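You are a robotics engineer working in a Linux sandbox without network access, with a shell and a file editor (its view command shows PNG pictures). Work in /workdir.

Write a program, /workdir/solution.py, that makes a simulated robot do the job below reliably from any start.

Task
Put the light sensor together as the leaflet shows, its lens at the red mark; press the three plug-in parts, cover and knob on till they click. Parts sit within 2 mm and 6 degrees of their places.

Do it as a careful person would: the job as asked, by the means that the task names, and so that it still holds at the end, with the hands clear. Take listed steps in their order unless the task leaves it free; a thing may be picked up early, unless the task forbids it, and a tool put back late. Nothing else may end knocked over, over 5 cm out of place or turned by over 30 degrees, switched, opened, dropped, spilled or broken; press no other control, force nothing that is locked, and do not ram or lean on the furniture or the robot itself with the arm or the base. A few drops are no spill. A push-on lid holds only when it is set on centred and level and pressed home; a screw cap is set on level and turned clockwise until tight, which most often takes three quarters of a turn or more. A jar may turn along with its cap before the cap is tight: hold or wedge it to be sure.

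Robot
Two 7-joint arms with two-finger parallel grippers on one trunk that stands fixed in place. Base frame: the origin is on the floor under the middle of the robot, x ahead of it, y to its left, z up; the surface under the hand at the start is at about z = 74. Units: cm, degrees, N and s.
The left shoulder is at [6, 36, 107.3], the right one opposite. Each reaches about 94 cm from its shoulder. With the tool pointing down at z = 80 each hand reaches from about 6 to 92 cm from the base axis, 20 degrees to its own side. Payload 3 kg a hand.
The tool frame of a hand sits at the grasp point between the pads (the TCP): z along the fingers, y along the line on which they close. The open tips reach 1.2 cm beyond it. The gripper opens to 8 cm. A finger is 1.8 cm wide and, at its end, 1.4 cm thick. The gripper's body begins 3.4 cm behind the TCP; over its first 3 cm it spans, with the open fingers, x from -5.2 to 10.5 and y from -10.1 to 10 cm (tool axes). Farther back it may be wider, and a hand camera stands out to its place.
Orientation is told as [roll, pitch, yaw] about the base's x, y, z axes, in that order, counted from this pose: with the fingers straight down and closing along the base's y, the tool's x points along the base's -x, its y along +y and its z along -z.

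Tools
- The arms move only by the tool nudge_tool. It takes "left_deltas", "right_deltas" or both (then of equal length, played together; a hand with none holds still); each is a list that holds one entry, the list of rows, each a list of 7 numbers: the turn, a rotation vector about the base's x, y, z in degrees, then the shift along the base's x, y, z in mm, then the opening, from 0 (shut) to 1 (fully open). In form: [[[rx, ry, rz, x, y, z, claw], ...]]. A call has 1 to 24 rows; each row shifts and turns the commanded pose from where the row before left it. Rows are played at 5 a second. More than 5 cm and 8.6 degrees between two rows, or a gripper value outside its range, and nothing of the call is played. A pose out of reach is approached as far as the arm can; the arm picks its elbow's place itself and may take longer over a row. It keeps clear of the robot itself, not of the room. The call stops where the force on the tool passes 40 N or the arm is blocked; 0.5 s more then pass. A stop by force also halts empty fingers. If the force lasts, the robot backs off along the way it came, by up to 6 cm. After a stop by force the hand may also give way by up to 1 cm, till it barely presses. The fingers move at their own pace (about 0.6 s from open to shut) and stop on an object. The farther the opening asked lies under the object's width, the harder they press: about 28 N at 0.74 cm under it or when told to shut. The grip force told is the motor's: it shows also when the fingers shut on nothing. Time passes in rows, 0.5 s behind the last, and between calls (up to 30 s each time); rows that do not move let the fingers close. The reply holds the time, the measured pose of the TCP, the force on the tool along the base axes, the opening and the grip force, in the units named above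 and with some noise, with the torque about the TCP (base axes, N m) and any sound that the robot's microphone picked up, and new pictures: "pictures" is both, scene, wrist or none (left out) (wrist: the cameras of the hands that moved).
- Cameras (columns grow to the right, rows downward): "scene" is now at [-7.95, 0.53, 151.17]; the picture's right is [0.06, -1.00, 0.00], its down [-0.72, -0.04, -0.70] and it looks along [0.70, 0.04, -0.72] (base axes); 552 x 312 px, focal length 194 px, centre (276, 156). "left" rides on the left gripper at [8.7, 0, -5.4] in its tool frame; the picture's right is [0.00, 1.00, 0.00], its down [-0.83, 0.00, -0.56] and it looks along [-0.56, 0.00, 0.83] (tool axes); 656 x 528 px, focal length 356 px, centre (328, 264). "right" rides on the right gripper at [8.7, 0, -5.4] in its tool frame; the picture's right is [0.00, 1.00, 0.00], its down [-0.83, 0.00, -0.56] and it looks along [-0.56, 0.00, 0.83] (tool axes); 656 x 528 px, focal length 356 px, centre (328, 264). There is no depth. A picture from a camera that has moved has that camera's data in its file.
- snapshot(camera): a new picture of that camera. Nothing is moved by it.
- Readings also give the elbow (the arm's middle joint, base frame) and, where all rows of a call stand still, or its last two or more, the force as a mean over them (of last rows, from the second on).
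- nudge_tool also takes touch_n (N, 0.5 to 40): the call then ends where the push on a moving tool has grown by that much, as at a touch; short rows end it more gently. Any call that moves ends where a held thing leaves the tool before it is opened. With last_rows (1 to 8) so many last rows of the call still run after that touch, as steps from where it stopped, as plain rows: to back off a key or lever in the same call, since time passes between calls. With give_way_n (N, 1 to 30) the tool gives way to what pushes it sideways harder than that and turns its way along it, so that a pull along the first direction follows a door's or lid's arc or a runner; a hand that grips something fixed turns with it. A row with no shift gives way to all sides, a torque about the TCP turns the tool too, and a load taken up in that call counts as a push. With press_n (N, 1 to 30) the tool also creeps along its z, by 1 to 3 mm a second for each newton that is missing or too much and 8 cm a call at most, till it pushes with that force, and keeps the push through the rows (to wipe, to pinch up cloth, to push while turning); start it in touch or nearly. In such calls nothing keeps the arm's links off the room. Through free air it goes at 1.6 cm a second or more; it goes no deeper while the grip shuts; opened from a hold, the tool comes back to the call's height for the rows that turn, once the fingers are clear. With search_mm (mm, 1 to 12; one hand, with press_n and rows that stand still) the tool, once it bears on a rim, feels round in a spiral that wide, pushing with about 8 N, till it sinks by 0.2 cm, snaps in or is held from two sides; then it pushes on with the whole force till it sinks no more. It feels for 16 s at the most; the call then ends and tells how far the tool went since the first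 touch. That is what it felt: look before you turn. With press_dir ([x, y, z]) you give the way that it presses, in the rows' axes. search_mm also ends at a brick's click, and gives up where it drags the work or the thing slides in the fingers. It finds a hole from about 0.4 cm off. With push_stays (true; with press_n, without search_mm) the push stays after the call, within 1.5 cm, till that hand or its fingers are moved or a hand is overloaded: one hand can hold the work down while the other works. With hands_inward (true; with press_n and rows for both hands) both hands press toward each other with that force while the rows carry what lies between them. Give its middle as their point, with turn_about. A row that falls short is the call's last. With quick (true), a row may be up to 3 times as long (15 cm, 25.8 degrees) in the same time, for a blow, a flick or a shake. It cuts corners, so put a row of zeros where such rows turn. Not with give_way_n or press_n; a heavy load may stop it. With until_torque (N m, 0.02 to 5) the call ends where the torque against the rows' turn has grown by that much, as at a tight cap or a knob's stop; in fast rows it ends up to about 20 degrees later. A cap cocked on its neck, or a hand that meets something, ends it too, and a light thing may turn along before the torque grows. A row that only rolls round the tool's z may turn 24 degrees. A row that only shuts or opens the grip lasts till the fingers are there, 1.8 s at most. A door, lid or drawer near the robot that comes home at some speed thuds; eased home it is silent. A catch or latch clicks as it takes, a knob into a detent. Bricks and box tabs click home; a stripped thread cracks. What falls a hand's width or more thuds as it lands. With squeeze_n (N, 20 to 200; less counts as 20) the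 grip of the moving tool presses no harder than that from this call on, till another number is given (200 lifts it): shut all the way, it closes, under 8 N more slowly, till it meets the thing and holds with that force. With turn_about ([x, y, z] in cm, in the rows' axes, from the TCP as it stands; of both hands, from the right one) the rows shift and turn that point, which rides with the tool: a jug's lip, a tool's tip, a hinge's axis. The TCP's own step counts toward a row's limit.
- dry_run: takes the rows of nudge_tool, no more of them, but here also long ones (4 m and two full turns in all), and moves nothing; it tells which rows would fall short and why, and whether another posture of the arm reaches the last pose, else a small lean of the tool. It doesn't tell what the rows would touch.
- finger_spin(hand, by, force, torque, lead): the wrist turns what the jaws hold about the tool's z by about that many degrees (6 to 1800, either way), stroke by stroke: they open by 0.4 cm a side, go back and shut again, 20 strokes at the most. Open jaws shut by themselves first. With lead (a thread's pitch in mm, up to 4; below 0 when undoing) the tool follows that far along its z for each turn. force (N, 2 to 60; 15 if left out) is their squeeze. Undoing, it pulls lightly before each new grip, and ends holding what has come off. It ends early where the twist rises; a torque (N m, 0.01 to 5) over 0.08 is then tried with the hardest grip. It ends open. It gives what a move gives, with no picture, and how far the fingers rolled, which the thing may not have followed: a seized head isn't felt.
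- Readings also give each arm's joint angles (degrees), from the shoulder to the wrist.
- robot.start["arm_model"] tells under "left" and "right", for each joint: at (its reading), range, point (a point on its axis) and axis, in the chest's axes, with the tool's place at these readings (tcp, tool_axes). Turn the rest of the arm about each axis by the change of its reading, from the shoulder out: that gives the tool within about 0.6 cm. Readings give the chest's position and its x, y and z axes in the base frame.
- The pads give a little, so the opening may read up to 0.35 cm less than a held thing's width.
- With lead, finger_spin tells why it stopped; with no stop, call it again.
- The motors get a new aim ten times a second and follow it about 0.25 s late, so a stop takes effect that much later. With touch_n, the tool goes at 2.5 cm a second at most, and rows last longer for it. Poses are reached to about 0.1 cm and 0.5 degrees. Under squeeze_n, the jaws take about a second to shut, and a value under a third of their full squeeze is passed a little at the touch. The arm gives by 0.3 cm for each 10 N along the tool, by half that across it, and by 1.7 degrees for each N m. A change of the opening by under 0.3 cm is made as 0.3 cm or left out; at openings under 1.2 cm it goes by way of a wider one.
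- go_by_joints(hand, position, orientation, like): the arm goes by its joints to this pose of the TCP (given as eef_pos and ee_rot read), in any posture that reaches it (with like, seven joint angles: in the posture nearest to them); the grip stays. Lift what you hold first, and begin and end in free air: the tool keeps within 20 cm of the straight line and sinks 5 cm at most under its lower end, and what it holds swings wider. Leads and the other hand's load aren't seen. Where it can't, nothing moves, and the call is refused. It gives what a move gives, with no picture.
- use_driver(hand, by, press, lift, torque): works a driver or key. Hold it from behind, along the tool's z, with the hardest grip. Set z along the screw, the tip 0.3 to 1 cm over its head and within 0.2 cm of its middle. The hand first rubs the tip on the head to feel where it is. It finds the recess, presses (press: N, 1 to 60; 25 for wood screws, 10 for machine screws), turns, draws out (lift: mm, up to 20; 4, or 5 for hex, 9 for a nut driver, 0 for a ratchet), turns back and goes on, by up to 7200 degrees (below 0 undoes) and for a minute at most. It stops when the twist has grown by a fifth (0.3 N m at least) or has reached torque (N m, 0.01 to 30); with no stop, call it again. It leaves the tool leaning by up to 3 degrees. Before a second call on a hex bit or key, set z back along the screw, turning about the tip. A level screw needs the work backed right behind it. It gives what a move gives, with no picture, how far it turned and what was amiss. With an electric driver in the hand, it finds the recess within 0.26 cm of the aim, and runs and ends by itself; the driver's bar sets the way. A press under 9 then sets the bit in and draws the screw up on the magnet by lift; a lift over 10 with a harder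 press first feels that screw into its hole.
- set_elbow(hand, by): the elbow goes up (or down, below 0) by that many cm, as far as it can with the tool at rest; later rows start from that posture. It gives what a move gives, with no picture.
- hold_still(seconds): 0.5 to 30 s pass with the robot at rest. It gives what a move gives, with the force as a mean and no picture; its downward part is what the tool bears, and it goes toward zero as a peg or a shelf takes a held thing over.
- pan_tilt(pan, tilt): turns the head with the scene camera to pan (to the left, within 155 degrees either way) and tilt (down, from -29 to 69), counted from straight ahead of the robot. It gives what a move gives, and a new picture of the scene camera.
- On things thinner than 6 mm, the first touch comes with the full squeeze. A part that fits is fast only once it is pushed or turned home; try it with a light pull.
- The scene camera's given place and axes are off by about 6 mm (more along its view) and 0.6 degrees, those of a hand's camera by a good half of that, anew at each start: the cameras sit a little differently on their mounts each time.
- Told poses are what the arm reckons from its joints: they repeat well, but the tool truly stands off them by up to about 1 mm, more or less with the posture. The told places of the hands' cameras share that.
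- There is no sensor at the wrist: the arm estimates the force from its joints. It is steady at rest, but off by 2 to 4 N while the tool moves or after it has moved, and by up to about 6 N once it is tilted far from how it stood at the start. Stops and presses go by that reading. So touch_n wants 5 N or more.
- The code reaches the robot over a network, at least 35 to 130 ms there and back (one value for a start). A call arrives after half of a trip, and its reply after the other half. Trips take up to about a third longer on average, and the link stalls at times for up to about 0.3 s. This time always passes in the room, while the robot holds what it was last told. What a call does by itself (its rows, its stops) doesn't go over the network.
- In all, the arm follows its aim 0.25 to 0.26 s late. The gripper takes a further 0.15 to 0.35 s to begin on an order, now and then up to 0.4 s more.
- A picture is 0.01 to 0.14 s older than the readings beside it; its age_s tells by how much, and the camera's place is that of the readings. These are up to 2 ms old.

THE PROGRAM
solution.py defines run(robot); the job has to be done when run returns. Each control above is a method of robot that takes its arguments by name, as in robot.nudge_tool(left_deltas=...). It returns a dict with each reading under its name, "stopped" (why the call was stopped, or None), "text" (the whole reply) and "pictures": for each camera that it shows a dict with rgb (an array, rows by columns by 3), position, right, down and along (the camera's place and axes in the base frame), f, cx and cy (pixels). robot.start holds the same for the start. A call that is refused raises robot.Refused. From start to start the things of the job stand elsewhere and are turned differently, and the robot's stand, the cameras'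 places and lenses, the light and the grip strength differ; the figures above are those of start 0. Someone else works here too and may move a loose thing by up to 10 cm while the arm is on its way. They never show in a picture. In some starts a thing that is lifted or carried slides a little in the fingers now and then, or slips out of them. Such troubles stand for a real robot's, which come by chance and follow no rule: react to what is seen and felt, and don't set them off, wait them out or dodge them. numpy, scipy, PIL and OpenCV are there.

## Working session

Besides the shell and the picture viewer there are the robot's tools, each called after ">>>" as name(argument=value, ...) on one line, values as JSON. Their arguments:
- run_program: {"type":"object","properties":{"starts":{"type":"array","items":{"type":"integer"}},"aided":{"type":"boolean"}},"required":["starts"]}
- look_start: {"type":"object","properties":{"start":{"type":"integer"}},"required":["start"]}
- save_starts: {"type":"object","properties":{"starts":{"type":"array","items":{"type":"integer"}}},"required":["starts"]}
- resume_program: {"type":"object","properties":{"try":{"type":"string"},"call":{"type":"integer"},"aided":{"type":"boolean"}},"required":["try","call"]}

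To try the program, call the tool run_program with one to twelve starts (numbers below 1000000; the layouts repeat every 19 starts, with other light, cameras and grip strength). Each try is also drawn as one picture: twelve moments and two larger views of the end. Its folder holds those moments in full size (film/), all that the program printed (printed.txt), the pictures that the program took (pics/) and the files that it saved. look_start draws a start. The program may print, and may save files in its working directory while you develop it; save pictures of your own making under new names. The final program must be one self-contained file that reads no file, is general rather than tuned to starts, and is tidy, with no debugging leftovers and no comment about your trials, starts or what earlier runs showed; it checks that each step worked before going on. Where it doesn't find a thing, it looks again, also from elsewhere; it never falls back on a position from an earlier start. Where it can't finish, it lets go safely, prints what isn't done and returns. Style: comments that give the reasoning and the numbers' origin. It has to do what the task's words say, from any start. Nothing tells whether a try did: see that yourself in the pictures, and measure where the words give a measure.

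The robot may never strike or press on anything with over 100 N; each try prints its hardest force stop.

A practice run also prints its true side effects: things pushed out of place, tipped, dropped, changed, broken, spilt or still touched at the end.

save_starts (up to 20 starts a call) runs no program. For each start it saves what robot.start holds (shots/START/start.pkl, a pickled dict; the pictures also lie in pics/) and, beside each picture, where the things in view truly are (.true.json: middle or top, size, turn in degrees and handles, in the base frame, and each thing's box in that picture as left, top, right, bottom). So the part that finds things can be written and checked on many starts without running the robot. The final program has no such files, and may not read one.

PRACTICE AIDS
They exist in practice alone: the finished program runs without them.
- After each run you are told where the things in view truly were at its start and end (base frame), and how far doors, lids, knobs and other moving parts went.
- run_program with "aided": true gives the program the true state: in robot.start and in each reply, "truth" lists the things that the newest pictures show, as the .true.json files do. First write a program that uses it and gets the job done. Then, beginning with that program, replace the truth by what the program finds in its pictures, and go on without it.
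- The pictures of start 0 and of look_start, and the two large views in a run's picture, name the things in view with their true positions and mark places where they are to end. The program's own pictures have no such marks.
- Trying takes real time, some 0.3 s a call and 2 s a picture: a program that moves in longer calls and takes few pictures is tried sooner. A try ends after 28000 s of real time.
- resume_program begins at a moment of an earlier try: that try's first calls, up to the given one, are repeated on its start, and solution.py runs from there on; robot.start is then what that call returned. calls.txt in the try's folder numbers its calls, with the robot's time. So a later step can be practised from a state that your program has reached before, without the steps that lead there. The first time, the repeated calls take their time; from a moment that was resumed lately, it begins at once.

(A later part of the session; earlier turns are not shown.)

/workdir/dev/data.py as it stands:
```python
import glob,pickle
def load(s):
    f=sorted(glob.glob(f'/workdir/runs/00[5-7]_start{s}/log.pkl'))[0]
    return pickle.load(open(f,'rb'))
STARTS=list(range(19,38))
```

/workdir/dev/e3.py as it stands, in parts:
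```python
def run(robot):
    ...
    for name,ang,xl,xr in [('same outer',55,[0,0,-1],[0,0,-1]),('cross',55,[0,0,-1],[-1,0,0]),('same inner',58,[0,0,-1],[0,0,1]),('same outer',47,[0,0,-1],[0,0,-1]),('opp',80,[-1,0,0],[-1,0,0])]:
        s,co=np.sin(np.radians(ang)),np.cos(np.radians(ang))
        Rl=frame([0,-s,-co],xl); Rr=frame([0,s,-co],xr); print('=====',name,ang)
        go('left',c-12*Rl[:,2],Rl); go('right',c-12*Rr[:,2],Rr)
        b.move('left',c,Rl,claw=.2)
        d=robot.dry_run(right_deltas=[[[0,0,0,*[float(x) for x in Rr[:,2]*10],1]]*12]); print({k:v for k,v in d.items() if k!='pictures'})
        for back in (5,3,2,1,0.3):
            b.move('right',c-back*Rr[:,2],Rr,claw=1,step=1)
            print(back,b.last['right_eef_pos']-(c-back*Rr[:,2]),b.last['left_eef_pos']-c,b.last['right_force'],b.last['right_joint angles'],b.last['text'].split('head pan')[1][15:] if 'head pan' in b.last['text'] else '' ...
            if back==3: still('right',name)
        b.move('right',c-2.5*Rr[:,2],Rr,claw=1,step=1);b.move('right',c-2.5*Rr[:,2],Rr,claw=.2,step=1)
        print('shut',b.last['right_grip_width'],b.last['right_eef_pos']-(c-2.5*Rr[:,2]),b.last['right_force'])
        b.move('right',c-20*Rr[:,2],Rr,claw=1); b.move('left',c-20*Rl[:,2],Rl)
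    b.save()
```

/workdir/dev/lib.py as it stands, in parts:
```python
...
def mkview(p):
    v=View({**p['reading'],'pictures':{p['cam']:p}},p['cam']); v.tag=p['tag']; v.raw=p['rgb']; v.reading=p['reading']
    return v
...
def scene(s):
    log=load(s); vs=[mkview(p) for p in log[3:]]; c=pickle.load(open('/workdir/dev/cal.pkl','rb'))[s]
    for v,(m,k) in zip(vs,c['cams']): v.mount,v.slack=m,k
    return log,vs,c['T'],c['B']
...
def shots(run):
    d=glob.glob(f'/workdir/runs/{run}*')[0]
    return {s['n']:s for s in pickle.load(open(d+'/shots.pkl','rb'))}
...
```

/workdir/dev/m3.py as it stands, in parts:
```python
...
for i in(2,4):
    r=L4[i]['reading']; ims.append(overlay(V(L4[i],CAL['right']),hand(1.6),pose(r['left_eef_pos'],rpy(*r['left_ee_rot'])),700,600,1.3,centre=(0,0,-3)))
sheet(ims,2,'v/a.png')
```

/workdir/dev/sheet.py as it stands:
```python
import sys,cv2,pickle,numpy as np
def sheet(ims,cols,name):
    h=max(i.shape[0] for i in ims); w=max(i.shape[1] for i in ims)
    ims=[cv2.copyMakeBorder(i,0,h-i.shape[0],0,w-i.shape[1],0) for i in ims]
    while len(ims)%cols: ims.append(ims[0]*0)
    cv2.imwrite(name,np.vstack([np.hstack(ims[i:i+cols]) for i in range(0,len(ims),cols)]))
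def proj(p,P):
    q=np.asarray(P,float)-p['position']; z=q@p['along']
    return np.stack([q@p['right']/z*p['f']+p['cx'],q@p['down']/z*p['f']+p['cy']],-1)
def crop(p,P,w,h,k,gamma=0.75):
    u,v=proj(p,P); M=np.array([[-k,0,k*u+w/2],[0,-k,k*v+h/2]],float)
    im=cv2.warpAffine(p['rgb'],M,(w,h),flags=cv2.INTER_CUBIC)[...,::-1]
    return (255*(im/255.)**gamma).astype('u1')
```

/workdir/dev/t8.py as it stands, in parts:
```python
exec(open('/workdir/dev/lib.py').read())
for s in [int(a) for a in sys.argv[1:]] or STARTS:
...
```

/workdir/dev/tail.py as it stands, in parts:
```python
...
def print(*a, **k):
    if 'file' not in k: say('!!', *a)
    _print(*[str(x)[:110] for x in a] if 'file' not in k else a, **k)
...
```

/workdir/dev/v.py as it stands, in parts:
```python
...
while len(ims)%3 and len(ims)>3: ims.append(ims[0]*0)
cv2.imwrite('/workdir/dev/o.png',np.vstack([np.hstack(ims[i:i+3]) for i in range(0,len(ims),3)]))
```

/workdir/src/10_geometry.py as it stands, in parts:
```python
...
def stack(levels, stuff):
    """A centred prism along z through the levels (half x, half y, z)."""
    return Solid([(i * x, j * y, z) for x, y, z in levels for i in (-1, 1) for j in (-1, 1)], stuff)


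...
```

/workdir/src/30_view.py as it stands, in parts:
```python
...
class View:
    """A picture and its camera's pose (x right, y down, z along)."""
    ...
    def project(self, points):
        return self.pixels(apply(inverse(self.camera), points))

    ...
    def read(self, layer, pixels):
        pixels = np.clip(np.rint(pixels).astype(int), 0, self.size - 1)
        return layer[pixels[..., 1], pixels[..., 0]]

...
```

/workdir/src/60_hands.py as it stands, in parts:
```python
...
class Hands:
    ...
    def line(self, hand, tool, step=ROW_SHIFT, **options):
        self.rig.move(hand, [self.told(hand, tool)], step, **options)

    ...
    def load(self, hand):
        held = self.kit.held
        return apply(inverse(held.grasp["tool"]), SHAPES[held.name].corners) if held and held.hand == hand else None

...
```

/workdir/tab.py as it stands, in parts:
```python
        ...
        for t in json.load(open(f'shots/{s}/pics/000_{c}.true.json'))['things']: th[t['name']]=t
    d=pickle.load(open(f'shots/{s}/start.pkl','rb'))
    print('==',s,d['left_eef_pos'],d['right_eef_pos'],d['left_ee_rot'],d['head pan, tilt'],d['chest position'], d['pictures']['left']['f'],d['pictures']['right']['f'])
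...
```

>>> run_program(starts=[19,20,26,28,32,37])

```text
start 19: the program crashed; ended at 969 s after 522 calls; force stops 8, the hardest at 40 N; side effects: eye fuse is still touched; picture: runs/012_start19/film.png
truly, at the start (base frame, cm): lens panel middle [79.0, -3.2, 75.2], turned 179.0 degrees; socket panel middle [69.6, 17.8, 75.7], turned -12.0 degrees; circuit board middle [73.5, 11.5, 77.7], turned -90.0 degrees; relay middle [76.1, 3.7, 75.5], turned 68.0 degrees; blade fuse middle [79.1, -8.7, 75.1], turned -117.0 degrees; terminal plug middle [73.9, -14.5, 75.3], turned -165.0 degrees; sensor cover middle [64.5, -16.0, 76.1], turned -88.0 degrees; trimmer knob middle [80.9, -13.6, 74.6], turned 179.0 degrees; yellow cloth middle [61.6, -47.9, 75.7], its own corners [[71.7, -45.4, 74.8], [69.6, -53.4, 74.1], [56.4, -51.5, 74.1], [56.7, -37.9, 74.1]], 29% lying open; sensor base middle [69.0, -1.0, 76.7], turned -90.0 degrees; sensor kit board middle [69.0, -1.0, 75.1], turned -90.0 degrees; grey t-shirt middle [65.7, 46.7, 78.4], its own corners (two of the hem, then the upper outer ends) [[66.6, 37.3, 74.4], [63.8, 47.8, 74.2], [78.6, 38.7, 75.2], [59.7, 39.8, 74.1]], the middle of its top edge [68.9, 57.8, 74.4], 12% lying open
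truly, at the end (base frame, cm): lens panel middle [79.0, -3.2, 75.2], turned 179.0 degrees; socket panel middle [69.7, 17.8, 75.7], turned -12.0 degrees; circuit board middle [69.0, -1.0, 77.7], turned -90.0 degrees; relay middle [69.0, 1.5, 77.0], turned 90.0 degrees; blade fuse middle [63.8, 57.9, 98.0], turned 179.0 degrees; terminal plug middle [73.9, -14.6, 75.3], turned -165.0 degrees; sensor cover middle [64.5, -16.0, 76.1], turned -88.0 degrees; trimmer knob middle [80.9, -13.6, 74.6], turned 179.0 degrees; yellow cloth middle [61.6, -47.9, 75.7], its own corners [[71.7, -45.4, 74.8], [69.6, -53.4, 74.1], [56.4, -51.5, 74.1], [56.7, -37.9, 74.1]], 29% lying open; grey t-shirt middle [65.7, 46.7, 78.4], its own corners (two of the hem, then the upper outer ends) [[66.6, 37.3, 74.4], [63.8, 47.8, 74.2], [78.6, 38.7, 75.2], [59.7, 39.8, 74.1]], the middle of its top edge [68.9, 57.8, 74.4], 12% lying open; folded grey t-shirt middle [50.3, 73.1, 76.9], turned -89.0 degrees; folded grey t-shirt middle [50.9, 73.8, 75.0], turned -91.0 degrees
ose is now the measured one
fuse: stopped in row 18 (right hand): the arm was blocked; the commanded pose is now the measured one
fuse: stopped in row 18 (right hand): the force on the tool passed its limit at 40 N (the readings are from af
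fuse: stopped in row 18 (right hand): the force on the tool passed its limit at 40 N (the readings are from af
fuse: stopped in row 18 (right hand): the arm was blocked (hand on something outside); the commanded pose is n
fuse: stopped in row 18 (right hand): the force on the tool passed its limit at 40 N (the readings are from af
fuse: stopped in row 18 (right hand): the force on the tool passed its limit at 40 N (the readings are from af
fuse: stopped in row 18 (right hand): the force on the tool passed its limit at 40 N (the readings are from af
fuse: stopped in row 18 (right hand): the arm was blocked; the commanded pose is now the measured one
fuse: stopped in row 18 (right hand): the force on the tool passed its limit at 40 N (the readings are from af
fuse: stopped in row 18 (right hand): the arm was blocked; the commanded pose is now the measured one
fuse: stopped in row 18 (right hand): the force on the tool passed its limit at 40 N (the readings are from af
fuse: stopped in row 18 (right hand): the arm was blocked; the commanded pose is now the measured one
fuse: stopped in row 18 (right hand): the arm was blocked; the commanded pose is now the measured one
Not done: fuse
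Traceback (most recent call last):
  File "solution.py", line 2077, in run
    _run(robot)
    ~~~~^^^^^^^
  File "solution.py", line 2017, in run
    work.park(hand)
    ~~~~~~~~~^^^^^^
  File "solution.py", line 1649, in park
    self.unwind(hand, self.planner.arms[hand].postures([pose(self.rest_place(hand), DOWN)])[0][0])
    ~~~~~~~~~~~^^^^^^^^^^^^^^^^^^^^^^^^^^^^^^^^^^^^^^^^^^^^^^^^^^^^^^^^^^^^^^^^^^^^^^^^^^^^^^^^^^^
  File "solution.py", line 1642, in unwind
    self.rig.move(hand, self.path(hand, pose(self.rest_place(hand), self.tool(hand)[:3, :3])))
    ~~~~~~~~~~~~~^^^^^^^^^^^^^^^^^^^^^^^^^^^^^^^^^^^^^^^^^^^^^^^^^^^^^^^^^^^^^^^^^^^^^^^^^^^^^
  File "solution.py", line 1398, in move
    raise Trouble(stopped)
<run_path>.Trouble: stopped in row 3 (right hand): the arm was blocked; the commanded pose is now the measured one

start 20: the program crashed; ended at 901 s after 497 calls; force stops 1, the hardest at 40 N; side effects: none; picture: runs/012_start20/film.png
truly, at the start (base frame, cm): lens panel middle [66.5, 16.0, 75.2], turned 148.0 degrees; socket panel middle [77.6, 8.8, 75.7], turned 161.0 degrees; circuit board middle [73.5, 11.5, 77.7], turned -90.0 degrees; relay middle [68.0, 7.2, 75.5], turned 0.0 degrees; blade fuse middle [76.7, -20.7, 75.1], turned -38.0 degrees; terminal plug middle [63.9, 9.5, 75.3], turned -25.0 degrees; sensor cover middle [78.1, -3.4, 76.1], turned -96.0 degrees; trimmer knob middle [69.8, -9.5, 75.4], turned -12.0 degrees; sensor base middle [69.0, -1.0, 76.7], turned -90.0 degrees; yellow cloth middle [61.6, -47.9, 75.7], its own corners [[71.7, -45.4, 74.8], [69.6, -53.4, 74.1], [56.4, -51.5, 74.1], [56.7, -37.9, 74.1]], 29% lying open; sensor kit board middle [69.0, -1.0, 75.1], turned -90.0 degrees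; grey t-shirt middle [65.7, 46.7, 78.4], its own corners (two of the hem, then the upper outer ends) [[66.6, 37.3, 74.4], [63.8, 47.8, 74.2], [78.6, 38.7, 75.2], [59.7, 39.8, 74.1]], the middle of its top edge [68.9, 57.8, 74.4], 12% lying open
truly, at the end (base frame, cm): lens panel middle [69.0, 4.3, 76.8], turned -90.0 degrees; socket panel middle [77.6, 8.8, 75.7], turned 161.0 degrees; circuit board middle [69.0, -1.0, 77.7], turned -90.0 degrees; relay middle [69.0, 1.5, 77.0], turned 90.0 degrees; blade fuse middle [69.0, -2.5, 76.8], turned 91.0 degrees; terminal plug middle [69.0, -4.3, 76.9], turned -90.0 degrees; sensor cover middle [78.1, -3.4, 76.1], turned -96.0 degrees; trimmer knob middle [69.8, -9.5, 75.4], turned -12.0 degrees; grey t-shirt middle [65.7, 46.7, 78.4], its own corners (two of the hem, then the upper outer ends) [[66.6, 37.3, 74.4], [63.8, 47.8, 74.2], [78.6, 38.7, 75.2], [59.7, 39.8, 74.1]], the middle of its top edge [68.9, 57.8, 74.4], 12% lying open; yellow cloth middle [61.6, -47.9, 75.7], its own corners [[71.7, -45.4, 74.8], [69.6, -53.4, 74.1], [56.4, -51.5, 74.1], [56.7, -37.9, 74.1]], 29% lying open; folded grey t-shirt middle [50.3, 73.1, 76.9], turned -89.0 degrees; folded grey t-shirt middle [50.9, 73.8, 75.0], turned -91.0 degrees
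row 3 (right hand): the arm was blocked (hand on something outside); the commanded pose
lens panel: stopped in row 3 (right hand): the arm was blocked; the commanded pose is now the measured one
lens panel: stopped in row 3 (right hand): the arm was blocked; the commanded pose is now the measured one
lens panel: stopped in row 3 (right hand): the arm was blocked; the commanded pose is now the measured one
lens panel: stopped in row 3 (right hand): the arm was blocked; the commanded pose is now the measured one
lens panel: stopped in row 3 (right hand): the arm was blocked (hand on something outside); the commanded pose
lens panel: stopped in row 3 (right hand): the arm was blocked; the commanded pose is now the measured one
lens panel: stopped in row 3 (right hand): the arm was blocked; the commanded pose is now the measured one
lens panel: stopped in row 3 (right hand): the arm was blocked; the commanded pose is now the measured one
lens panel: stopped in row 3 (right hand): the arm was blocked (hand on something outside); the commanded pose
lens panel: stopped in row 3 (right hand): the arm was blocked (hand on something outside); the commanded pose
lens panel: stopped in row 3 (right hand): the arm was blocked (hand on something outside); the commanded pose
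lens panel: stopped in row 3 (right hand): the arm was blocked (hand on something outside); the commanded pose
Not done: lens panel
Traceback (most recent call last):
  File "solution.py", line 2077, in run
    _run(robot)
    ~~~~^^^^^^^
  File "solution.py", line 2017, in run
    work.park(hand)
    ~~~~~~~~~^^^^^^
  File "solution.py", line 1649, in park
    self.unwind(hand, self.planner.arms[hand].postures([pose(self.rest_place(hand), DOWN)])[0][0])
    ~~~~~~~~~~~^^^^^^^^^^^^^^^^^^^^^^^^^^^^^^^^^^^^^^^^^^^^^^^^^^^^^^^^^^^^^^^^^^^^^^^^^^^^^^^^^^^
  File "solution.py", line 1642, in unwind
    self.rig.move(hand, self.path(hand, pose(self.rest_place(hand), self.tool(hand)[:3, :3])))
    ~~~~~~~~~~~~~^^^^^^^^^^^^^^^^^^^^^^^^^^^^^^^^^^^^^^^^^^^^^^^^^^^^^^^^^^^^^^^^^^^^^^^^^^^^^
  File "solution.py", line 1398, in move
    raise Trouble(stopped)
<run_path>.Trouble: stopped in row 3 (right hand): the arm was blocked (hand on something outside); the commanded pose is now the measured one

start 26: the program crashed; ended at 5 s after 1 calls; force stops 1, the hardest at 59 N; side effects: none; picture: runs/012_start26/film.png
truly, at the start (base frame, cm): lens panel middle [65.2, 30.2, 76.5], turned 116.0 degrees; socket panel middle [60.6, 24.9, 75.7], turned -147.0 degrees; circuit board middle [68.5, 21.5, 77.7], turned -90.0 degrees; relay middle [74.4, -7.7, 75.5], turned -171.0 degrees; blade fuse middle [76.1, 12.6, 74.3], turned 26.0 degrees; terminal plug middle [71.5, 9.1, 75.3], turned -42.0 degrees; sensor cover middle [59.7, -8.9, 76.1], turned -130.0 degrees; trimmer knob middle [58.8, 0.1, 75.4], turned 143.0 degrees; sensor leaflet middle [89.1, 2.3, 87.3], turned -90.0 degrees; sensor base middle [64.0, 9.0, 76.7], turned -90.0 degrees;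 sensor kit board middle [64.0, 9.0, 75.1], turned -90.0 degrees; yellow cloth middle [56.6, -38.0, 75.7], its own corners [[66.7, -35.4, 74.8], [64.6, -43.5, 74.1], [51.4, -41.5, 74.1], [51.7, -27.9, 74.1]], 29% lying open; grey t-shirt middle [60.7, 56.7, 78.4], its own corners (two of the hem, then the upper outer ends) [[61.6, 47.3, 74.4], [58.8, 57.7, 74.2], [73.6, 48.6, 75.2], [54.8, 49.8, 74.1]], the middle of its top edge [64.0, 67.7, 74.4], 12% lying open
truly, at the end (base frame, cm): lens panel middle [65.2, 30.2, 76.5], turned 116.0 degrees; socket panel middle [60.6, 24.9, 75.7], turned -147.0 degrees; circuit board middle [68.5, 21.5, 77.7], turned -90.0 degrees; relay middle [74.4, -7.7, 75.5], turned -171.0 degrees; terminal plug middle [71.5, 9.1, 75.3], turned -42.0 degrees; sensor cover middle [59.7, -8.9, 76.1], turned -130.0 degrees; trimmer knob middle [58.8, 0.1, 75.4], turned 143.0 degrees; yellow cloth middle [56.6, -38.0, 75.7], its own corners [[66.7, -35.4, 74.8], [64.6, -43.5, 74.1], [51.4, -41.5, 74.1], [51.7, -27.9, 74.1]], 29% lying open; grey t-shirt middle [60.7, 56.7, 78.4], its own corners (two of the hem, then the upper outer ends) [[61.6, 47.3, 74.4], [58.8, 57.7, 74.2], [73.6, 48.6, 75.2], [54.8, 49.8, 74.1]], the middle of its top edge [64.0, 67.7, 74.4], 12% lying open; sensor base middle [64.0, 9.0, 76.7], turned -90.0 degrees; sensor kit board middle [64.0, 9.0, 75.1], turned -90.0 degrees
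Traceback (most recent call last):
  File "solution.py", line 2077, in run
    _run(robot)
    ~~~~^^^^^^^
  File "solution.py", line 2009, in run
    views = work.survey(lambda hand: View(rig.picture(hand), hand))
  File "solution.py", line 2031, in g
    r = f(self, *a, **k)
  File "solution.py", line 1659, in survey
    self.take_turn(hand)
    ~~~~~~~~~~~~~~^^^^^^
  File "solution.py", line 1652, in take_turn
    self.park(other_hand(hand))
    ~~~~~~~~~^^^^^^^^^^^^^^^^^^
  File "solution.py", line 1649, in park
    self.unwind(hand, self.planner.arms[hand].postures([pose(self.rest_place(hand), DOWN)])[0][0])
    ~~~~~~~~~~~^^^^^^^^^^^^^^^^^^^^^^^^^^^^^^^^^^^^^^^^^^^^^^^^^^^^^^^^^^^^^^^^^^^^^^^^^^^^^^^^^^^
  File "solution.py", line 1642, in unwind
    self.rig.move(hand, self.path(hand, pose(self.rest_place(hand), self.tool(hand)[:3, :3])))
    ~~~~~~~~~~~~~^^^^^^^^^^^^^^^^^^^^^^^^^^^^^^^^^^^^^^^^^^^^^^^^^^^^^^^^^^^^^^^^^^^^^^^^^^^^^
  File "solution.py", line 1398, in move
    raise Trouble(stopped)
<run_path>.Trouble: stopped in row 18 (right hand): the force on the tool passed its limit at 59 N (the readings are from after the stop); the commanded pose is now the measured one

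start 28: the program ran to its end; ended at 569 s after 278 calls; force stops 0; side effects: none; picture: runs/012_start28/film.png
truly, at the start (base frame, cm): lens panel middle [79.1, -0.3, 75.2], turned -178.0 degrees; socket panel middle [63.0, 22.2, 75.7], turned 160.0 degrees; circuit board middle [75.5, 16.4, 76.9], turned 177.0 degrees; relay middle [75.6, 8.5, 75.5], turned -136.0 degrees; blade fuse middle [79.7, 11.3, 75.1], turned -3.0 degrees; terminal plug middle [69.4, -14.9, 75.3], turned 115.0 degrees; sensor cover middle [65.0, -7.3, 76.1], turned 171.0 degrees; trimmer knob middle [73.9, 4.9, 75.4], turned -87.0 degrees; yellow cloth middle [61.6, -42.9, 75.7], its own corners [[71.7, -40.4, 74.8], [69.6, -48.4, 74.1], [56.4, -46.5, 74.1], [56.7, -32.9, 74.1]], 29% lying open; sensor base middle [69.0, 4.0, 76.7], turned -90.0 degrees; sensor kit board middle [69.0, 4.0, 75.1], turned -90.0 degrees; grey t-shirt middle [65.7, 51.7, 78.4], its own corners (two of the hem, then the upper outer ends) [[66.5, 42.3, 74.4], [63.8, 52.8, 74.2], [78.6, 43.7, 75.2], [59.7, 44.8, 74.1]], the middle of its top edge [68.9, 62.8, 74.4], 12% lying open
truly, at the end (base frame, cm): lens panel middle [79.1, -0.3, 75.2], turned -178.0 degrees; circuit board middle [69.0, 4.1, 77.7], turned -90.0 degrees; relay middle [75.6, 8.5, 75.5], turned -136.0 degrees; blade fuse middle [79.7, 11.3, 75.1], turned -3.0 degrees; terminal plug middle [69.4, -14.9, 75.3], turned 115.0 degrees; sensor cover middle [65.0, -7.3, 76.1], turned 171.0 degrees; trimmer knob middle [73.9, 4.9, 75.4], turned -87.0 degrees; grey t-shirt middle [65.7, 51.7, 78.4], its own corners (two of the hem, then the upper outer ends) [[66.5, 42.3, 74.4], [63.8, 52.8, 74.2], [78.6,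 43.7, 75.2], [59.7, 44.8, 74.1]], the middle of its top edge [68.9, 62.8, 74.4], 12% lying open; yellow cloth middle [61.6, -42.9, 75.7], its own corners [[71.7, -40.4, 74.8], [69.6, -48.4, 74.1], [56.4, -46.5, 74.1], [56.7, -32.9, 74.1]], 29% lying open; folded grey t-shirt middle [50.3, 78.1, 76.9], turned -89.0 degrees; folded grey t-shirt middle [50.9, 78.8, 75.0], turned -91.0 degrees
relay: the left arm can't reach there
relay: the left arm can't reach there
relay: the left arm can't reach there
relay: the left arm can't reach there
relay: the left arm can't reach there
relay: the left arm can't reach there
relay: the left arm can't reach there
relay: the left arm can't reach there
relay: the left arm can't reach there
relay: the left arm can't reach there
relay: the left arm can't reach there
relay: the left arm can't reach there
relay: the left arm can't reach there
relay: the left arm can't reach there
relay: the left arm can't reach there
relay: the left arm can't reach there
relay: the left arm can't reach there
relay: the left arm can't reach there
relay: the left arm can't reach there
relay: the left arm can't reach there
Not done: relay

start 32: the program crashed; ended at 318 s after 173 calls; force stops 0; side effects: none; picture: runs/012_start32/film.png
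truly, at the start (base frame, cm): lens panel middle [78.5, 19.9, 76.5], turned -90.0 degrees; socket panel middle [71.1, 12.6, 75.7], turned -50.0 degrees; circuit board middle [78.5, 11.5, 77.7], turned -90.0 degrees; relay middle [81.1, -17.1, 75.5], turned -87.0 degrees; blade fuse middle [84.5, 8.3, 75.1], turned -16.0 degrees; terminal plug middle [76.1, -20.4, 75.3], turned -70.0 degrees; sensor cover middle [72.6, -14.0, 76.1], turned -15.0 degrees; trimmer knob middle [79.8, -5.8, 75.4], turned -124.0 degrees; grey t-shirt middle [70.7, 46.7, 78.4], its own corners (two of the hem, then the upper outer ends) [[71.6, 37.3, 74.4], [68.8, 47.8, 74.2], [83.6, 38.7, 75.2], [64.7, 39.8, 74.1]], the middle of its top edge [73.9, 57.8, 74.4], 12% lying open; sensor base middle [74.0, -1.0, 76.7], turned -90.0 degrees; yellow cloth middle [66.6, -47.9, 75.7], its own corners [[76.7, -45.4, 74.8], [74.6, -53.4, 74.1], [61.4, -51.5, 74.1], [61.7, -37.9, 74.1]], 29% lying open; sensor kit board middle [74.0, -1.0, 75.1], turned -90.0 degrees
truly, at the end (base frame, cm): lens panel middle [78.5, 19.9, 76.5], turned -90.0 degrees; socket panel middle [71.1, 12.6, 75.7], turned -50.0 degrees; circuit board middle [74.0, -1.0, 77.7], turned -90.0 degrees; relay middle [74.0, 1.5, 77.0], turned 90.0 degrees; blade fuse middle [84.5, 8.3, 75.1], turned -16.0 degrees; terminal plug middle [76.1, -20.4, 75.3], turned -70.0 degrees; sensor cover middle [72.6, -14.0, 76.1], turned -15.0 degrees; trimmer knob middle [79.8, -5.8, 75.4], turned -124.0 degrees; yellow cloth middle [66.6, -47.9, 75.7], its own corners [[76.7, -45.4, 74.8], [74.6, -53.4, 74.1], [61.4, -51.5, 74.1], [61.7, -37.9, 74.1]], 29% lying open; grey t-shirt middle [70.7, 46.7, 78.4], its own corners (two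 of the hem, then the upper outer ends) [[71.6, 37.3, 74.4], [68.8, 47.8, 74.2], [83.6, 38.7, 75.2], [64.7, 39.8, 74.1]], the middle of its top edge [73.9, 57.8, 74.4], 12% lying open; folded grey t-shirt middle [55.3, 73.1, 76.9], turned -89.0 degrees; folded grey t-shirt middle [55.9, 73.8, 75.0], turned -91.0 degrees
g outside); the commanded pose is n
relay: stopped in row 3 (right hand): the arm was blocked; the commanded pose is now the measured one
relay: stopped in row 3 (right hand): the arm was blocked; the commanded pose is now the measured one
relay: stopped in row 3 (right hand): the arm was blocked (hand on something outside); the commanded pose is n
relay: stopped in row 3 (right hand): the arm was blocked (hand on something outside); the commanded pose is n
relay: stopped in row 3 (right hand): the arm was blocked (hand on something outside); the commanded pose is n
relay: stopped in row 3 (right hand): the arm was blocked; the commanded pose is now the measured one
relay: stopped in row 3 (right hand): the arm was blocked; the commanded pose is now the measured one
relay: stopped in row 3 (right hand): the arm was blocked; the commanded pose is now the measured one
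relay: stopped in row 3 (right hand): the arm was blocked (hand on something outside); the commanded pose is n
relay: stopped in row 3 (right hand): the arm was blocked (hand on something outside); the commanded pose is n
relay: stopped in row 3 (right hand): the arm was blocked (hand on something outside); the commanded pose is n
relay: stopped in row 3 (right hand): the arm was blocked; the commanded pose is now the measured one
relay: stopped in row 3 (right hand): the arm was blocked (hand on something outside); the commanded pose is n
Not done: relay
Traceback (most recent call last):
  File "solution.py", line 2077, in run
    _run(robot)
    ~~~~^^^^^^^
  File "solution.py", line 2017, in run
    work.park(hand)
    ~~~~~~~~~^^^^^^
  File "solution.py", line 1649, in park
    self.unwind(hand, self.planner.arms[hand].postures([pose(self.rest_place(hand), DOWN)])[0][0])
    ~~~~~~~~~~~^^^^^^^^^^^^^^^^^^^^^^^^^^^^^^^^^^^^^^^^^^^^^^^^^^^^^^^^^^^^^^^^^^^^^^^^^^^^^^^^^^^
  File "solution.py", line 1642, in unwind
    self.rig.move(hand, self.path(hand, pose(self.rest_place(hand), self.tool(hand)[:3, :3])))
    ~~~~~~~~~~~~~^^^^^^^^^^^^^^^^^^^^^^^^^^^^^^^^^^^^^^^^^^^^^^^^^^^^^^^^^^^^^^^^^^^^^^^^^^^^^
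  File "solution.py", line 1398, in move
    raise Trouble(stopped)
<run_path>.Trouble: stopped in row 3 (right hand): the arm was blocked; the commanded pose is now the measured one

start 37: the program ran to its end; ended at 1592 s after 926 calls; force stops 1, the hardest at 40 N; side effects: eye relay is still touched; picture: runs/012_start37/film.png
truly, at the start (base frame, cm): lens panel middle [62.1, 15.9, 75.2], turned 32.0 degrees; socket panel middle [78.6, 19.7, 75.0], turned -177.0 degrees; circuit board middle [68.5, 11.5, 77.7], turned -90.0 degrees; relay middle [71.9, 0.4, 75.5], turned -47.0 degrees; blade fuse middle [72.1, -15.5, 75.1], turned -78.0 degrees; terminal plug middle [68.4, -9.1, 75.3], turned -11.0 degrees; sensor cover middle [59.1, -19.5, 76.1], turned 94.0 degrees; trimmer knob middle [61.8, 7.9, 75.4], turned 169.0 degrees; grey t-shirt middle [60.7, 46.7, 78.4], its own corners (two of the hem, then the upper outer ends) [[61.6, 37.3, 74.4], [58.8, 47.8, 74.2], [73.6, 38.7, 75.2], [54.7, 39.8, 74.1]], the middle of its top edge [63.9, 57.8, 74.4], 12% lying open; sensor base middle [64.0, -1.0, 76.7], turned -90.0 degrees; sensor kit board middle [64.0, -1.0, 75.1], turned -90.0 degrees; yellow cloth middle [56.6, -47.9, 75.7], its own corners [[66.7, -45.4, 74.8], [64.6, -53.4, 74.1], [51.4, -51.5, 74.1], [51.7, -37.9, 74.1]], 29% lying open
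truly, at the end (base frame, cm): lens panel middle [48.9, 18.8, 74.4], turned -125.0 degrees; circuit board middle [63.8, -2.0, 77.7], turned -90.0 degrees; relay middle [63.0, 58.0, 98.1], turned 180.0 degrees; terminal plug middle [68.2, -10.1, 75.3], turned -11.0 degrees; sensor cover middle [58.9, -20.4, 76.1], turned 94.0 degrees; grey t-shirt middle [60.7, 46.7, 78.4], its own corners (two of the hem, then the upper outer ends) [[61.6, 37.3, 74.4], [58.8, 47.8, 74.2], [73.6, 38.7, 75.2], [54.7, 39.8, 74.1]], the middle of its top edge [63.9, 57.8, 74.4], 12% lying open; yellow cloth middle [56.6, -47.9, 75.7], its own corners [[66.7, -45.4, 74.8], [64.6, -53.4, 74.1], [51.4, -51.5, 74.1], [51.7, -37.9, 74.1]], 29% lying open; folded grey t-shirt middle [45.3, 73.1, 76.9], turned -89.0 degrees; folded grey t-shirt middle [45.9, 73.8, 75.0], turned -91.0 degrees
board: the board isn't in the left hand as it was taken
board: the fingers met something 0.2 cm short of the board
board: the fingers met something 0.2 cm short of the board
board: the fingers met something 0.2 cm short of the board
board: the fingers met something 0.2 cm short of the board
board: the fingers met something 0.2 cm short of the board
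board: the fingers met something 0.2 cm short of the board
relay: the fingers didn't close on the relay as planned
relay: the relay doesn't go in
relay: the right hand fell short of its aim
relay: the relay isn't where it was
relay: the relay isn't where it was
relay: the relay doesn't go in
relay: the relay doesn't go in
relay: the relay doesn't go in
relay: the relay doesn't go in
relay: the relay doesn't go in
relay: the relay doesn't go in
Not done: relay
```

View /workdir/runs/012_start26/film.png

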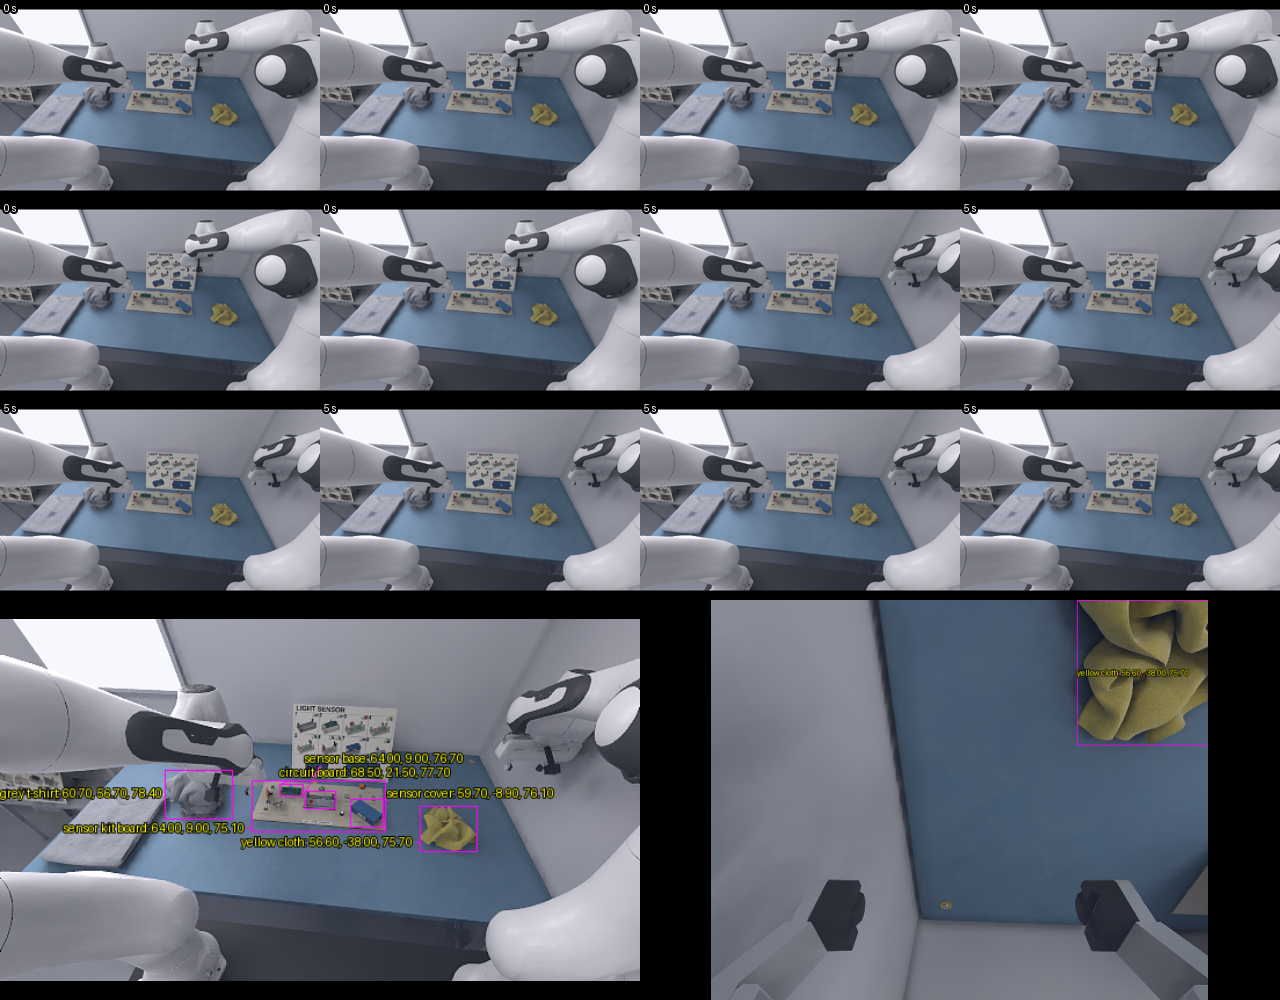

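```bash
cd /workdir; ls runs/012_start26/film shots | head -40; for s in 19 20 28 32 37; do echo == $s; grep -v "stopped in row" runs/012_start$s/log.txt | wc -l; done
```

```text
runs/012_start26/film:
00_0s.png
01_0s.png
02_0s.png
03_0s.png
04_0s.png
05_0s.png
06_5s.png
07_5s.png
08_5s.png
09_5s.png
10_5s.png
11_5s.png

shots:
0
1
10
11
12
13
14
15
16
17
18
2
3
4
5
6
7
8
9
== 19
163
== 20
135
== 28
106
== 32
61
== 37
224
```

```bash
cd /workdir && python - <<'EOF'
exec(open('/workdir/dev/lib.py').read())
ims=[]
for s in range(19):
    st=pickle.load(open(f'shots/{s}/start.pkl','rb')); import json
    tj=json.load(open(glob.glob(f'shots/{s}/pics/*scene.true.json')[0])); tj=tj if isinstance(tj,list) else tj.get('things',tj)
    c=[t['centre'] for t in tj if 'kit board' in t['name']]
    print(s,c,st['left_eef_pos'],st['right_eef_pos'])
    if s in (0,7) and c:
        v=View(st,'scene'); xs=np.arange(70,-45,-.25)+c[0][0]; ys=np.arange(110,-100,-.25)+c[0][1]
        g=np.stack([*np.meshgrid(xs,ys,indexing='ij'),np.full((len(xs),len(ys)),74.)],-1); im=cv2.remap(st['pictures']['scene']['rgb'],v.project(g).astype('f4'),None,1)[...,::-1].copy()
        for k in range(-100,110,10): cv2.putText(im,str(k),(int((110-k)*4)-8,10),0,.3,(0,0,255)); cv2.line(im,((110-k)*4,12),((110-k)*4,460),(0,0,255),1) if k%20==0 else 0
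        for k in range(-40,70,10): cv2.putText(im,str(k),(0,(70-k)*4+3),0,.3,(0,0,255))
        ims.append(im)
cv2.imwrite('dev/o.png',np.vstack(ims))
for r in ('012_start20','012_start37','012_start19'):
    S=shots(r); e=np.array([s['reading']['right_elbow'] for s in S.values()]); print(r,e.min(0),e.max(0))
EOF
for s in 20; do echo == $s; grep -v "stopped in row" runs/012_start$s/log.txt | cut -c1-170 | sed -n '12,125p'; done
```

```text
0 [[69.0, -1.0, 75.1]] [55.15, 19.4, 106.21] [48.36, -27.97, 104.68]
1 [[69.0, -1.0, 75.1]] [53.06, 26.26, 106.58] [51.42, -23.78, 106.56]
2 [[64.0, -1.0, 75.1]] [46.65, 22.26, 107.92] [64.09, -27.88, 100.52]
3 [[64.0, 9.0, 75.1]] [43.06, 28.36, 106.5] [50.89, -8.96, 102.51]
4 [[64.0, -1.0, 75.1]] [55.1, 30.64, 105.31] [54.99, -18.41, 108.79]
5 [[69.0, -6.0, 75.1]] [60.0, 20.46, 107.66] [56.2, -23.75, 101.2]
6 [[64.0, -1.0, 75.1]] [59.72, 23.84, 100.0] [63.34, -29.38, 108.82]
7 [[64.0, 9.0, 75.1]] [53.35, 31.33, 102.01] [48.11, -6.4, 102.58]
8 [[64.0, -1.0, 75.1]] [63.93, 24.98, 100.08] [55.75, -31.68, 106.77]
9 [[69.0, 4.0, 75.1]] [48.75, 22.5, 106.45] [63.86, -24.28, 99.76]
10 [[64.0, -6.0, 75.1]] [65.67, 16.34, 109.53] [60.07, -31.29, 103.63]
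11 [[69.0, -1.0, 75.1]] [61.69, 19.48, 105.6] [60.55, -31.92, 109.38]
12 [[69.0, 4.0, 75.1]] [57.99, 27.8, 107.94] [58.27, -18.56, 105.05]
13 [[74.0, -1.0, 75.1]] [53.64, 23.62, 106.54] [60.14, -17.82, 102.67]
14 [[64.0, -1.0, 75.1]] [49.97, 13.37, 107.34] [55.92, -29.89, 103.74]
15 [[69.0, 4.0, 75.1]] [46.94, 22.84, 102.18] [56.55, -21.84, 108.69]
16 [[69.0, 4.0, 75.1]] [49.57, 20.23, 102.28] [51.62, -24.7, 103.14]
17 [[64.0, 4.0, 75.1]] [65.46, 22.23, 100.86] [58.06, -27.71, 99.05]
18 [[64.0, -1.0, 75.1]] [51.37, 21.12, 99.74] [46.03, -26.23, 100.86]
012_start20 [ 21.69 -58.4  107.78] [ 37.51 -16.21 135.6 ]
012_start37 [ 16.3  -40.91 120.59] [ 35.79 -18.68 135.59]
012_start19 [ 13.9 -56.6 111.2] [ 36.29 -12.59 135.5 ]
== 20
 42 refit board True [73.55 11.55 77.7 ] t0 0.62/0.60/1.00 0.44/0.40/0.60 
 42 route board 0.28 left x1.4 c0.12 g0.50 s0.00 > x1.4 c0.12 g0.35 s0.00 t0
 42 PICK board left
 54   probe left 3.43 F6 left -0.03 drift [-0.05  0.03 -0.  ]  [1.1, 0.4, 0.4]
 55   grip left 0.00 -> 1.33 43.8N
 57   hold board fit 12.6/0.76/0.26 [ 0.02 -0.    0.    0.03  0.08  0.02] c0.11
 57 route board 0.27 left x1.4 c0.11 g0.50 s0.00 > x1.4 c0.11 g0.35 s0.00 t0
 57 INSERT
 60   hold board fit 11.6/0.67/0.61 [ 0.05 -0.   -0.02 -0.22 -0.13 -0.13] c0.12
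 68   hold board fit 11.7/0.61/0.32 [-0.01 -0.01 -0.   -0.09  0.2  -0.04] c0.12
 70   probe left 1.03 F8 left 0.16 drift [ 0.01  0.01 -0.  ]  [1.2, -0.9, 1.6]
 83 refit board True [69.02 -0.95 77.7 ] t0 0.66/0.62/1.00 0.39/0.33/0.43 [0.03 0.05 0.31]
 83 INSTALL relay
 84   CALL nudge_tool  ['right hand out of reach, approached as far as the arm can: row 20 (row 20: joint 7 at its end (1 is at the shoulder); short by 2.7 cm and 0.0 deg
 95 refit relay True [68.05  7.23 75.52] t90 0.66/0.81/1.00 0.53/0.54/0.63 
 95 route relay 1.70 left y2.0 c0.23 g0.50 s0.08 > x1.5 c0.27 g0.35 s0.00 t0 H
 95 PICK relay left
107   probe left 1.49 F6 left 0.03 drift [ 0.08  0.02 -0.01]  [-0.4, 0.1, -1.3]
108   grip left 0.00 -> 1.92 44.0N
110   hold relay fit 1.8/0.51/0.70 [-0.   -0.    0.04 -0.23  0.52  0.14] c0.21
110 route relay 1.67 left y2.0 c0.21 g0.50 s0.08 > x1.5 c0.27 g0.35 s0.00 t0 H
110 HAND_OVER
113   hold relay fit 0.2/0.09/0.23 [-0.01 -0.    0.    0.09 -0.08 -0.16] c0.21
129   probe right 0.82 F6 left 0.04 drift [0.01 0.04 0.05]  [-0.1, 1.4, -1.3]
130   grip right 0.00 -> 1.37 43.6N
136   hold relay fit 1.7/0.46/0.38 [-0.   -0.    0.03 -0.12  1.22  0.14] c0.27
136 route relay 0.43 right x1.5 c0.27 g0.35 s0.00 > x1.5 c0.27 g0.35 s0.00 t1
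136 INSERT
139   hold relay fit 3.3/0.79/0.81 [-0.02  0.   -0.31  0.01 -1.07 -0.01] c0.70
147   hold relay fit 1.6/0.51/0.71 [ 0.01 -0.    0.01 -0.29 -0.65  0.17] c0.67
155   probe right 0.94 F8 left 0.33 drift [-0.01  0.05  0.  ]  [-1.2, 0.6, 3.6]
160   CALL nudge_tool  ['heard: snap']
161   push right way 0.18 True moved [ 0.06  0.01 -0.11] maxF 18.9 [1.4, -0.2, 3.4]
174 refit relay True [69.06  1.53 76.92] t1 0.87/0.71/1.00 0.75/0.31/0.63 [0.02 0.06 0.74]
174 INSTALL fuse
185 refit fuse True [ 76.76 -20.7   75.05] t90 0.86/0.72/1.00 0.38/0.49/0.36 
185 route fuse 4.20 right x1.9 c1.95 g0.50 s0.09 > x1.9 c0.57 g0.35 s0.00 t15 H
185 PICK fuse right
197   probe right 0.78 F6 left 0.03 drift [-0.02  0.06  0.  ]  [-0.1, 1.4, 0.9]
198   grip right 0.00 -> 1.78 43.9N
200   hold fuse fit 1.9/0.73/0.72 [ 0.05  0.03  0.12  1.12  0.87 -0.44] c0.71
200 PUT_DOWN
203   probe right 2.20 F6 left 1.02 drift [-0.05  0.05  0.  ] stop [-0.1, 0.5, 0.8]
214 refit fuse True [ 68.03 -19.27  75.04] t90 0.83/0.73/1.00 0.36/0.47/0.30 
214 route fuse 4.17 right x1.9 c1.92 g0.50 s0.08 > x1.9 c0.57 g0.35 s0.00 t15 H
214 PICK fuse right
226   probe right 0.75 F6 left 0.03 drift [ 0.06 -0.    0.  ]  [0.6, 1.5, 0.5]
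227   grip right 0.00 -> 1.78 44.2N
229   hold fuse fit 1.2/0.55/0.79 [ 0.03  0.    0.11  0.87  0.31 -0.6 ] cinf
229 route fuse 6.06 right x1.9 cinf g0.50 s0.08 > x1.9 c0.57 g0.35 s0.00 t15 H
229 HAND_OVER
232   hold fuse fit 0.2/0.20/0.49 [-0.05  0.   -0.01 -0.1   0.28  0.07] c1.96
244   probe left 1.11 F6 left -0.02 drift [-0.04  0.01  0.01]  [-0.2, -0.6, -2.2]
245   grip left 0.00 -> 1.81 44.5N
250   hold fuse fit 1.4/0.61/0.27 [ 0.01 -0.01 -0.01 -0.3  -0.11  0.2 ] c0.57
250 route fuse 0.79 left x1.9 c0.57 g0.35 s0.00 > x1.9 c0.57 g0.35 s0.00 t15
250 INSERT
251   NOREACH left [  68.98   -3.03   81.94 -120.   -119.    -15.99] [ 12.1  34.9  11.6 114.8  68.1  55.8  72.1]
257   hold fuse fit 1.3/0.55/0.69 [ 0.05  0.   -0.02  0.08 -1.74  0.02] c0.58
265   hold fuse fit 0.8/0.63/0.85 [ 0.03  0.   -0.01  0.03 -0.87 -0.01] c0.59
268   probe left 0.95 F8 left 0.93 drift [ 0.07  0.02 -0.  ] stop [0.3, -0.2, -0.1]
276   hold fuse fit 0.8/0.62/0.84 [ 0.01  0.   -0.01  0.09  0.02 -0.06] c0.60
284   probe left 1.00 F8 left 0.91 drift [ 0.06  0.06 -0.  ] stop [-0.1, -0.1, -0.5]
286   probe left 0.10 F6 left 0.01 drift [-0.01 -0.01  0.  ]  [1.5, 0.0, -0.2]
292   CALL nudge_tool  ['heard: snap']
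293   push left way 0.33 True moved [ 0.03 -0.02 -0.2 ] maxF 18.5 [3.6, -1.0, 1.1]
309 refit fuse True [69.01 -2.54 76.75] t0 0.62/0.68/1.00 0.33/0.44/0.44 [0.03 0.09 1.19]
309 INSTALL plug
320 refit plug True [63.91  9.54 75.31] t90 0.77/0.65/1.00 0.38/0.51/0.43 
320 route plug 2.05 right x2.0 c0.42 g0.50 s0.34 > x2.0 c0.41 g0.35 s0.00 t15 H
320 PICK plug right
329   probe right 1.61 F6 left 0.03 drift [ 0.06 -0.03  0.02]  [0.2, 2.0, 2.0]
330   grip right 0.00 -> 1.92 44.3N
332   hold plug fit 2.8/0.73/0.73 [-0.02  0.    0.05  0.08  0.04  0.01] c0.39
332 route plug 1.98 right x2.0 c0.39 g0.50 s0.34 > x2.0 c0.41 g0.35 s0.00 t15 H
332 HAND_OVER
335   hold plug fit 2.4/0.63/0.63 [ 0.01  0.   -0.01  0.04 -0.28  0.03] c0.40
350   probe left 0.97 F6 left -0.00 drift [ 0.05  0.03 -0.07]  [-2.6, -0.8, -1.1]
351   grip left 0.00 -> 1.92 43.5N
356   hold plug fit 2.3/0.56/0.75 [ 0.05 -0.    0.01  0.05 -2.32 -0.1 ] c0.39
356 route plug 0.65 left x2.0 c0.39 g0.35 s0.00 > x2.0 c0.39 g0.35 s0.00 t17
356 INSERT
359   hold plug fit 3.5/0.85/0.62 [ 0.   -0.   -0.02  0.05  0.35 -0.11] c0.41
367   hold plug fit 1.2/0.80/0.67 [-0.02 -0.01  0.02 -0.14  0.3  -0.07] c0.39
375   probe left 0.91 F8 left 0.31 drift [ 0.09  0.08 -0.  ]  [-1.5, -2.0, 5.5]
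380   CALL nudge_tool  ['heard: snap']
381   push left way 0.16 True moved [ 0.05  0.02 -0.11] maxF 19.9 [0.4, -1.9, 5.0]
397 refit plug True [69.04 -4.26 76.83] t0 0.64/0.66/1.00 0.35/0.31/0.47 [0.03 0.07 0.43]
397 INSTALL lens panel
411 refit lens panel True [66.53 16.06 75.3 ] t90 0.74/0.76/1.00 0.71/0.60/0.85 
411 route lens panel 2.35 right x2.2 c0.83 g0.50 s0.00 > y0.3 c0.36 g0.35 s0.01 t0 H
411 PICK lens panel right
426   probe right 0.99 F6 left -0.04 drift [ 0.04 -0.    0.  ]  [-0.6, 2.1, 1.0]
427   grip right 0.00 -> 2.07 43.7N
429   hold lens panel fit 0.8/0.21/0.18 [-0.03 -0.02  0.02 -0.27  0.6  -0.29] c0.72
429 route lens panel 2.12 right x2.2 c0.72 g0.50 s0.00 > y0.3 c0.36 g0.35 s0.01 t0 H
429 HAND_OVER
432   hold lens panel fit -0.6/-0.20/0.39 [-0.01 -0.01  0.01 -0.16 -0.23 -0.26] c0.71
449   probe left 0.71 F6 left 0.04 drift [ 0.01 -0.03  0.03]  [-1.0, -0.1, -1.7]
450   grip left 0.00 -> 0.18 44.4N
455   hold lens panel fit 2.0/0.78/0.79 [-0.04  0.01 -0.03 -0.25  0.25 -0.29] c0.44
455 route lens panel 0.64 left y0.3 c0.44 g0.35 s0.01 > y0.3 c0.44 g0.35 s0.00 t0
455 INSERT
459   hold lens panel fit 2.0/0.81/0.75 [ 0.01 -0.   -0.01 -0.18 -0.18  0.05] c0.45
466   hold lens panel fit 2.0/0.83/0.74 [ 0.    0.   -0.   -0.03 -0.11  0.09] c0.46
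475   probe left 3.87 F8 left 0.18 drift [ 0.07  0.   -0.  ]  [0.3, -0.5, 3.3]
494 !! Not done: lens panel
497 Traceback (most recent call last):
  File "solution.py", line 2077, in run
    _run(robot)
    ~~~~^^^^^^^
  File "solution.py", line 2017, in run
    work.park(hand)
    ~~~~~~~~~^^^^^^
```

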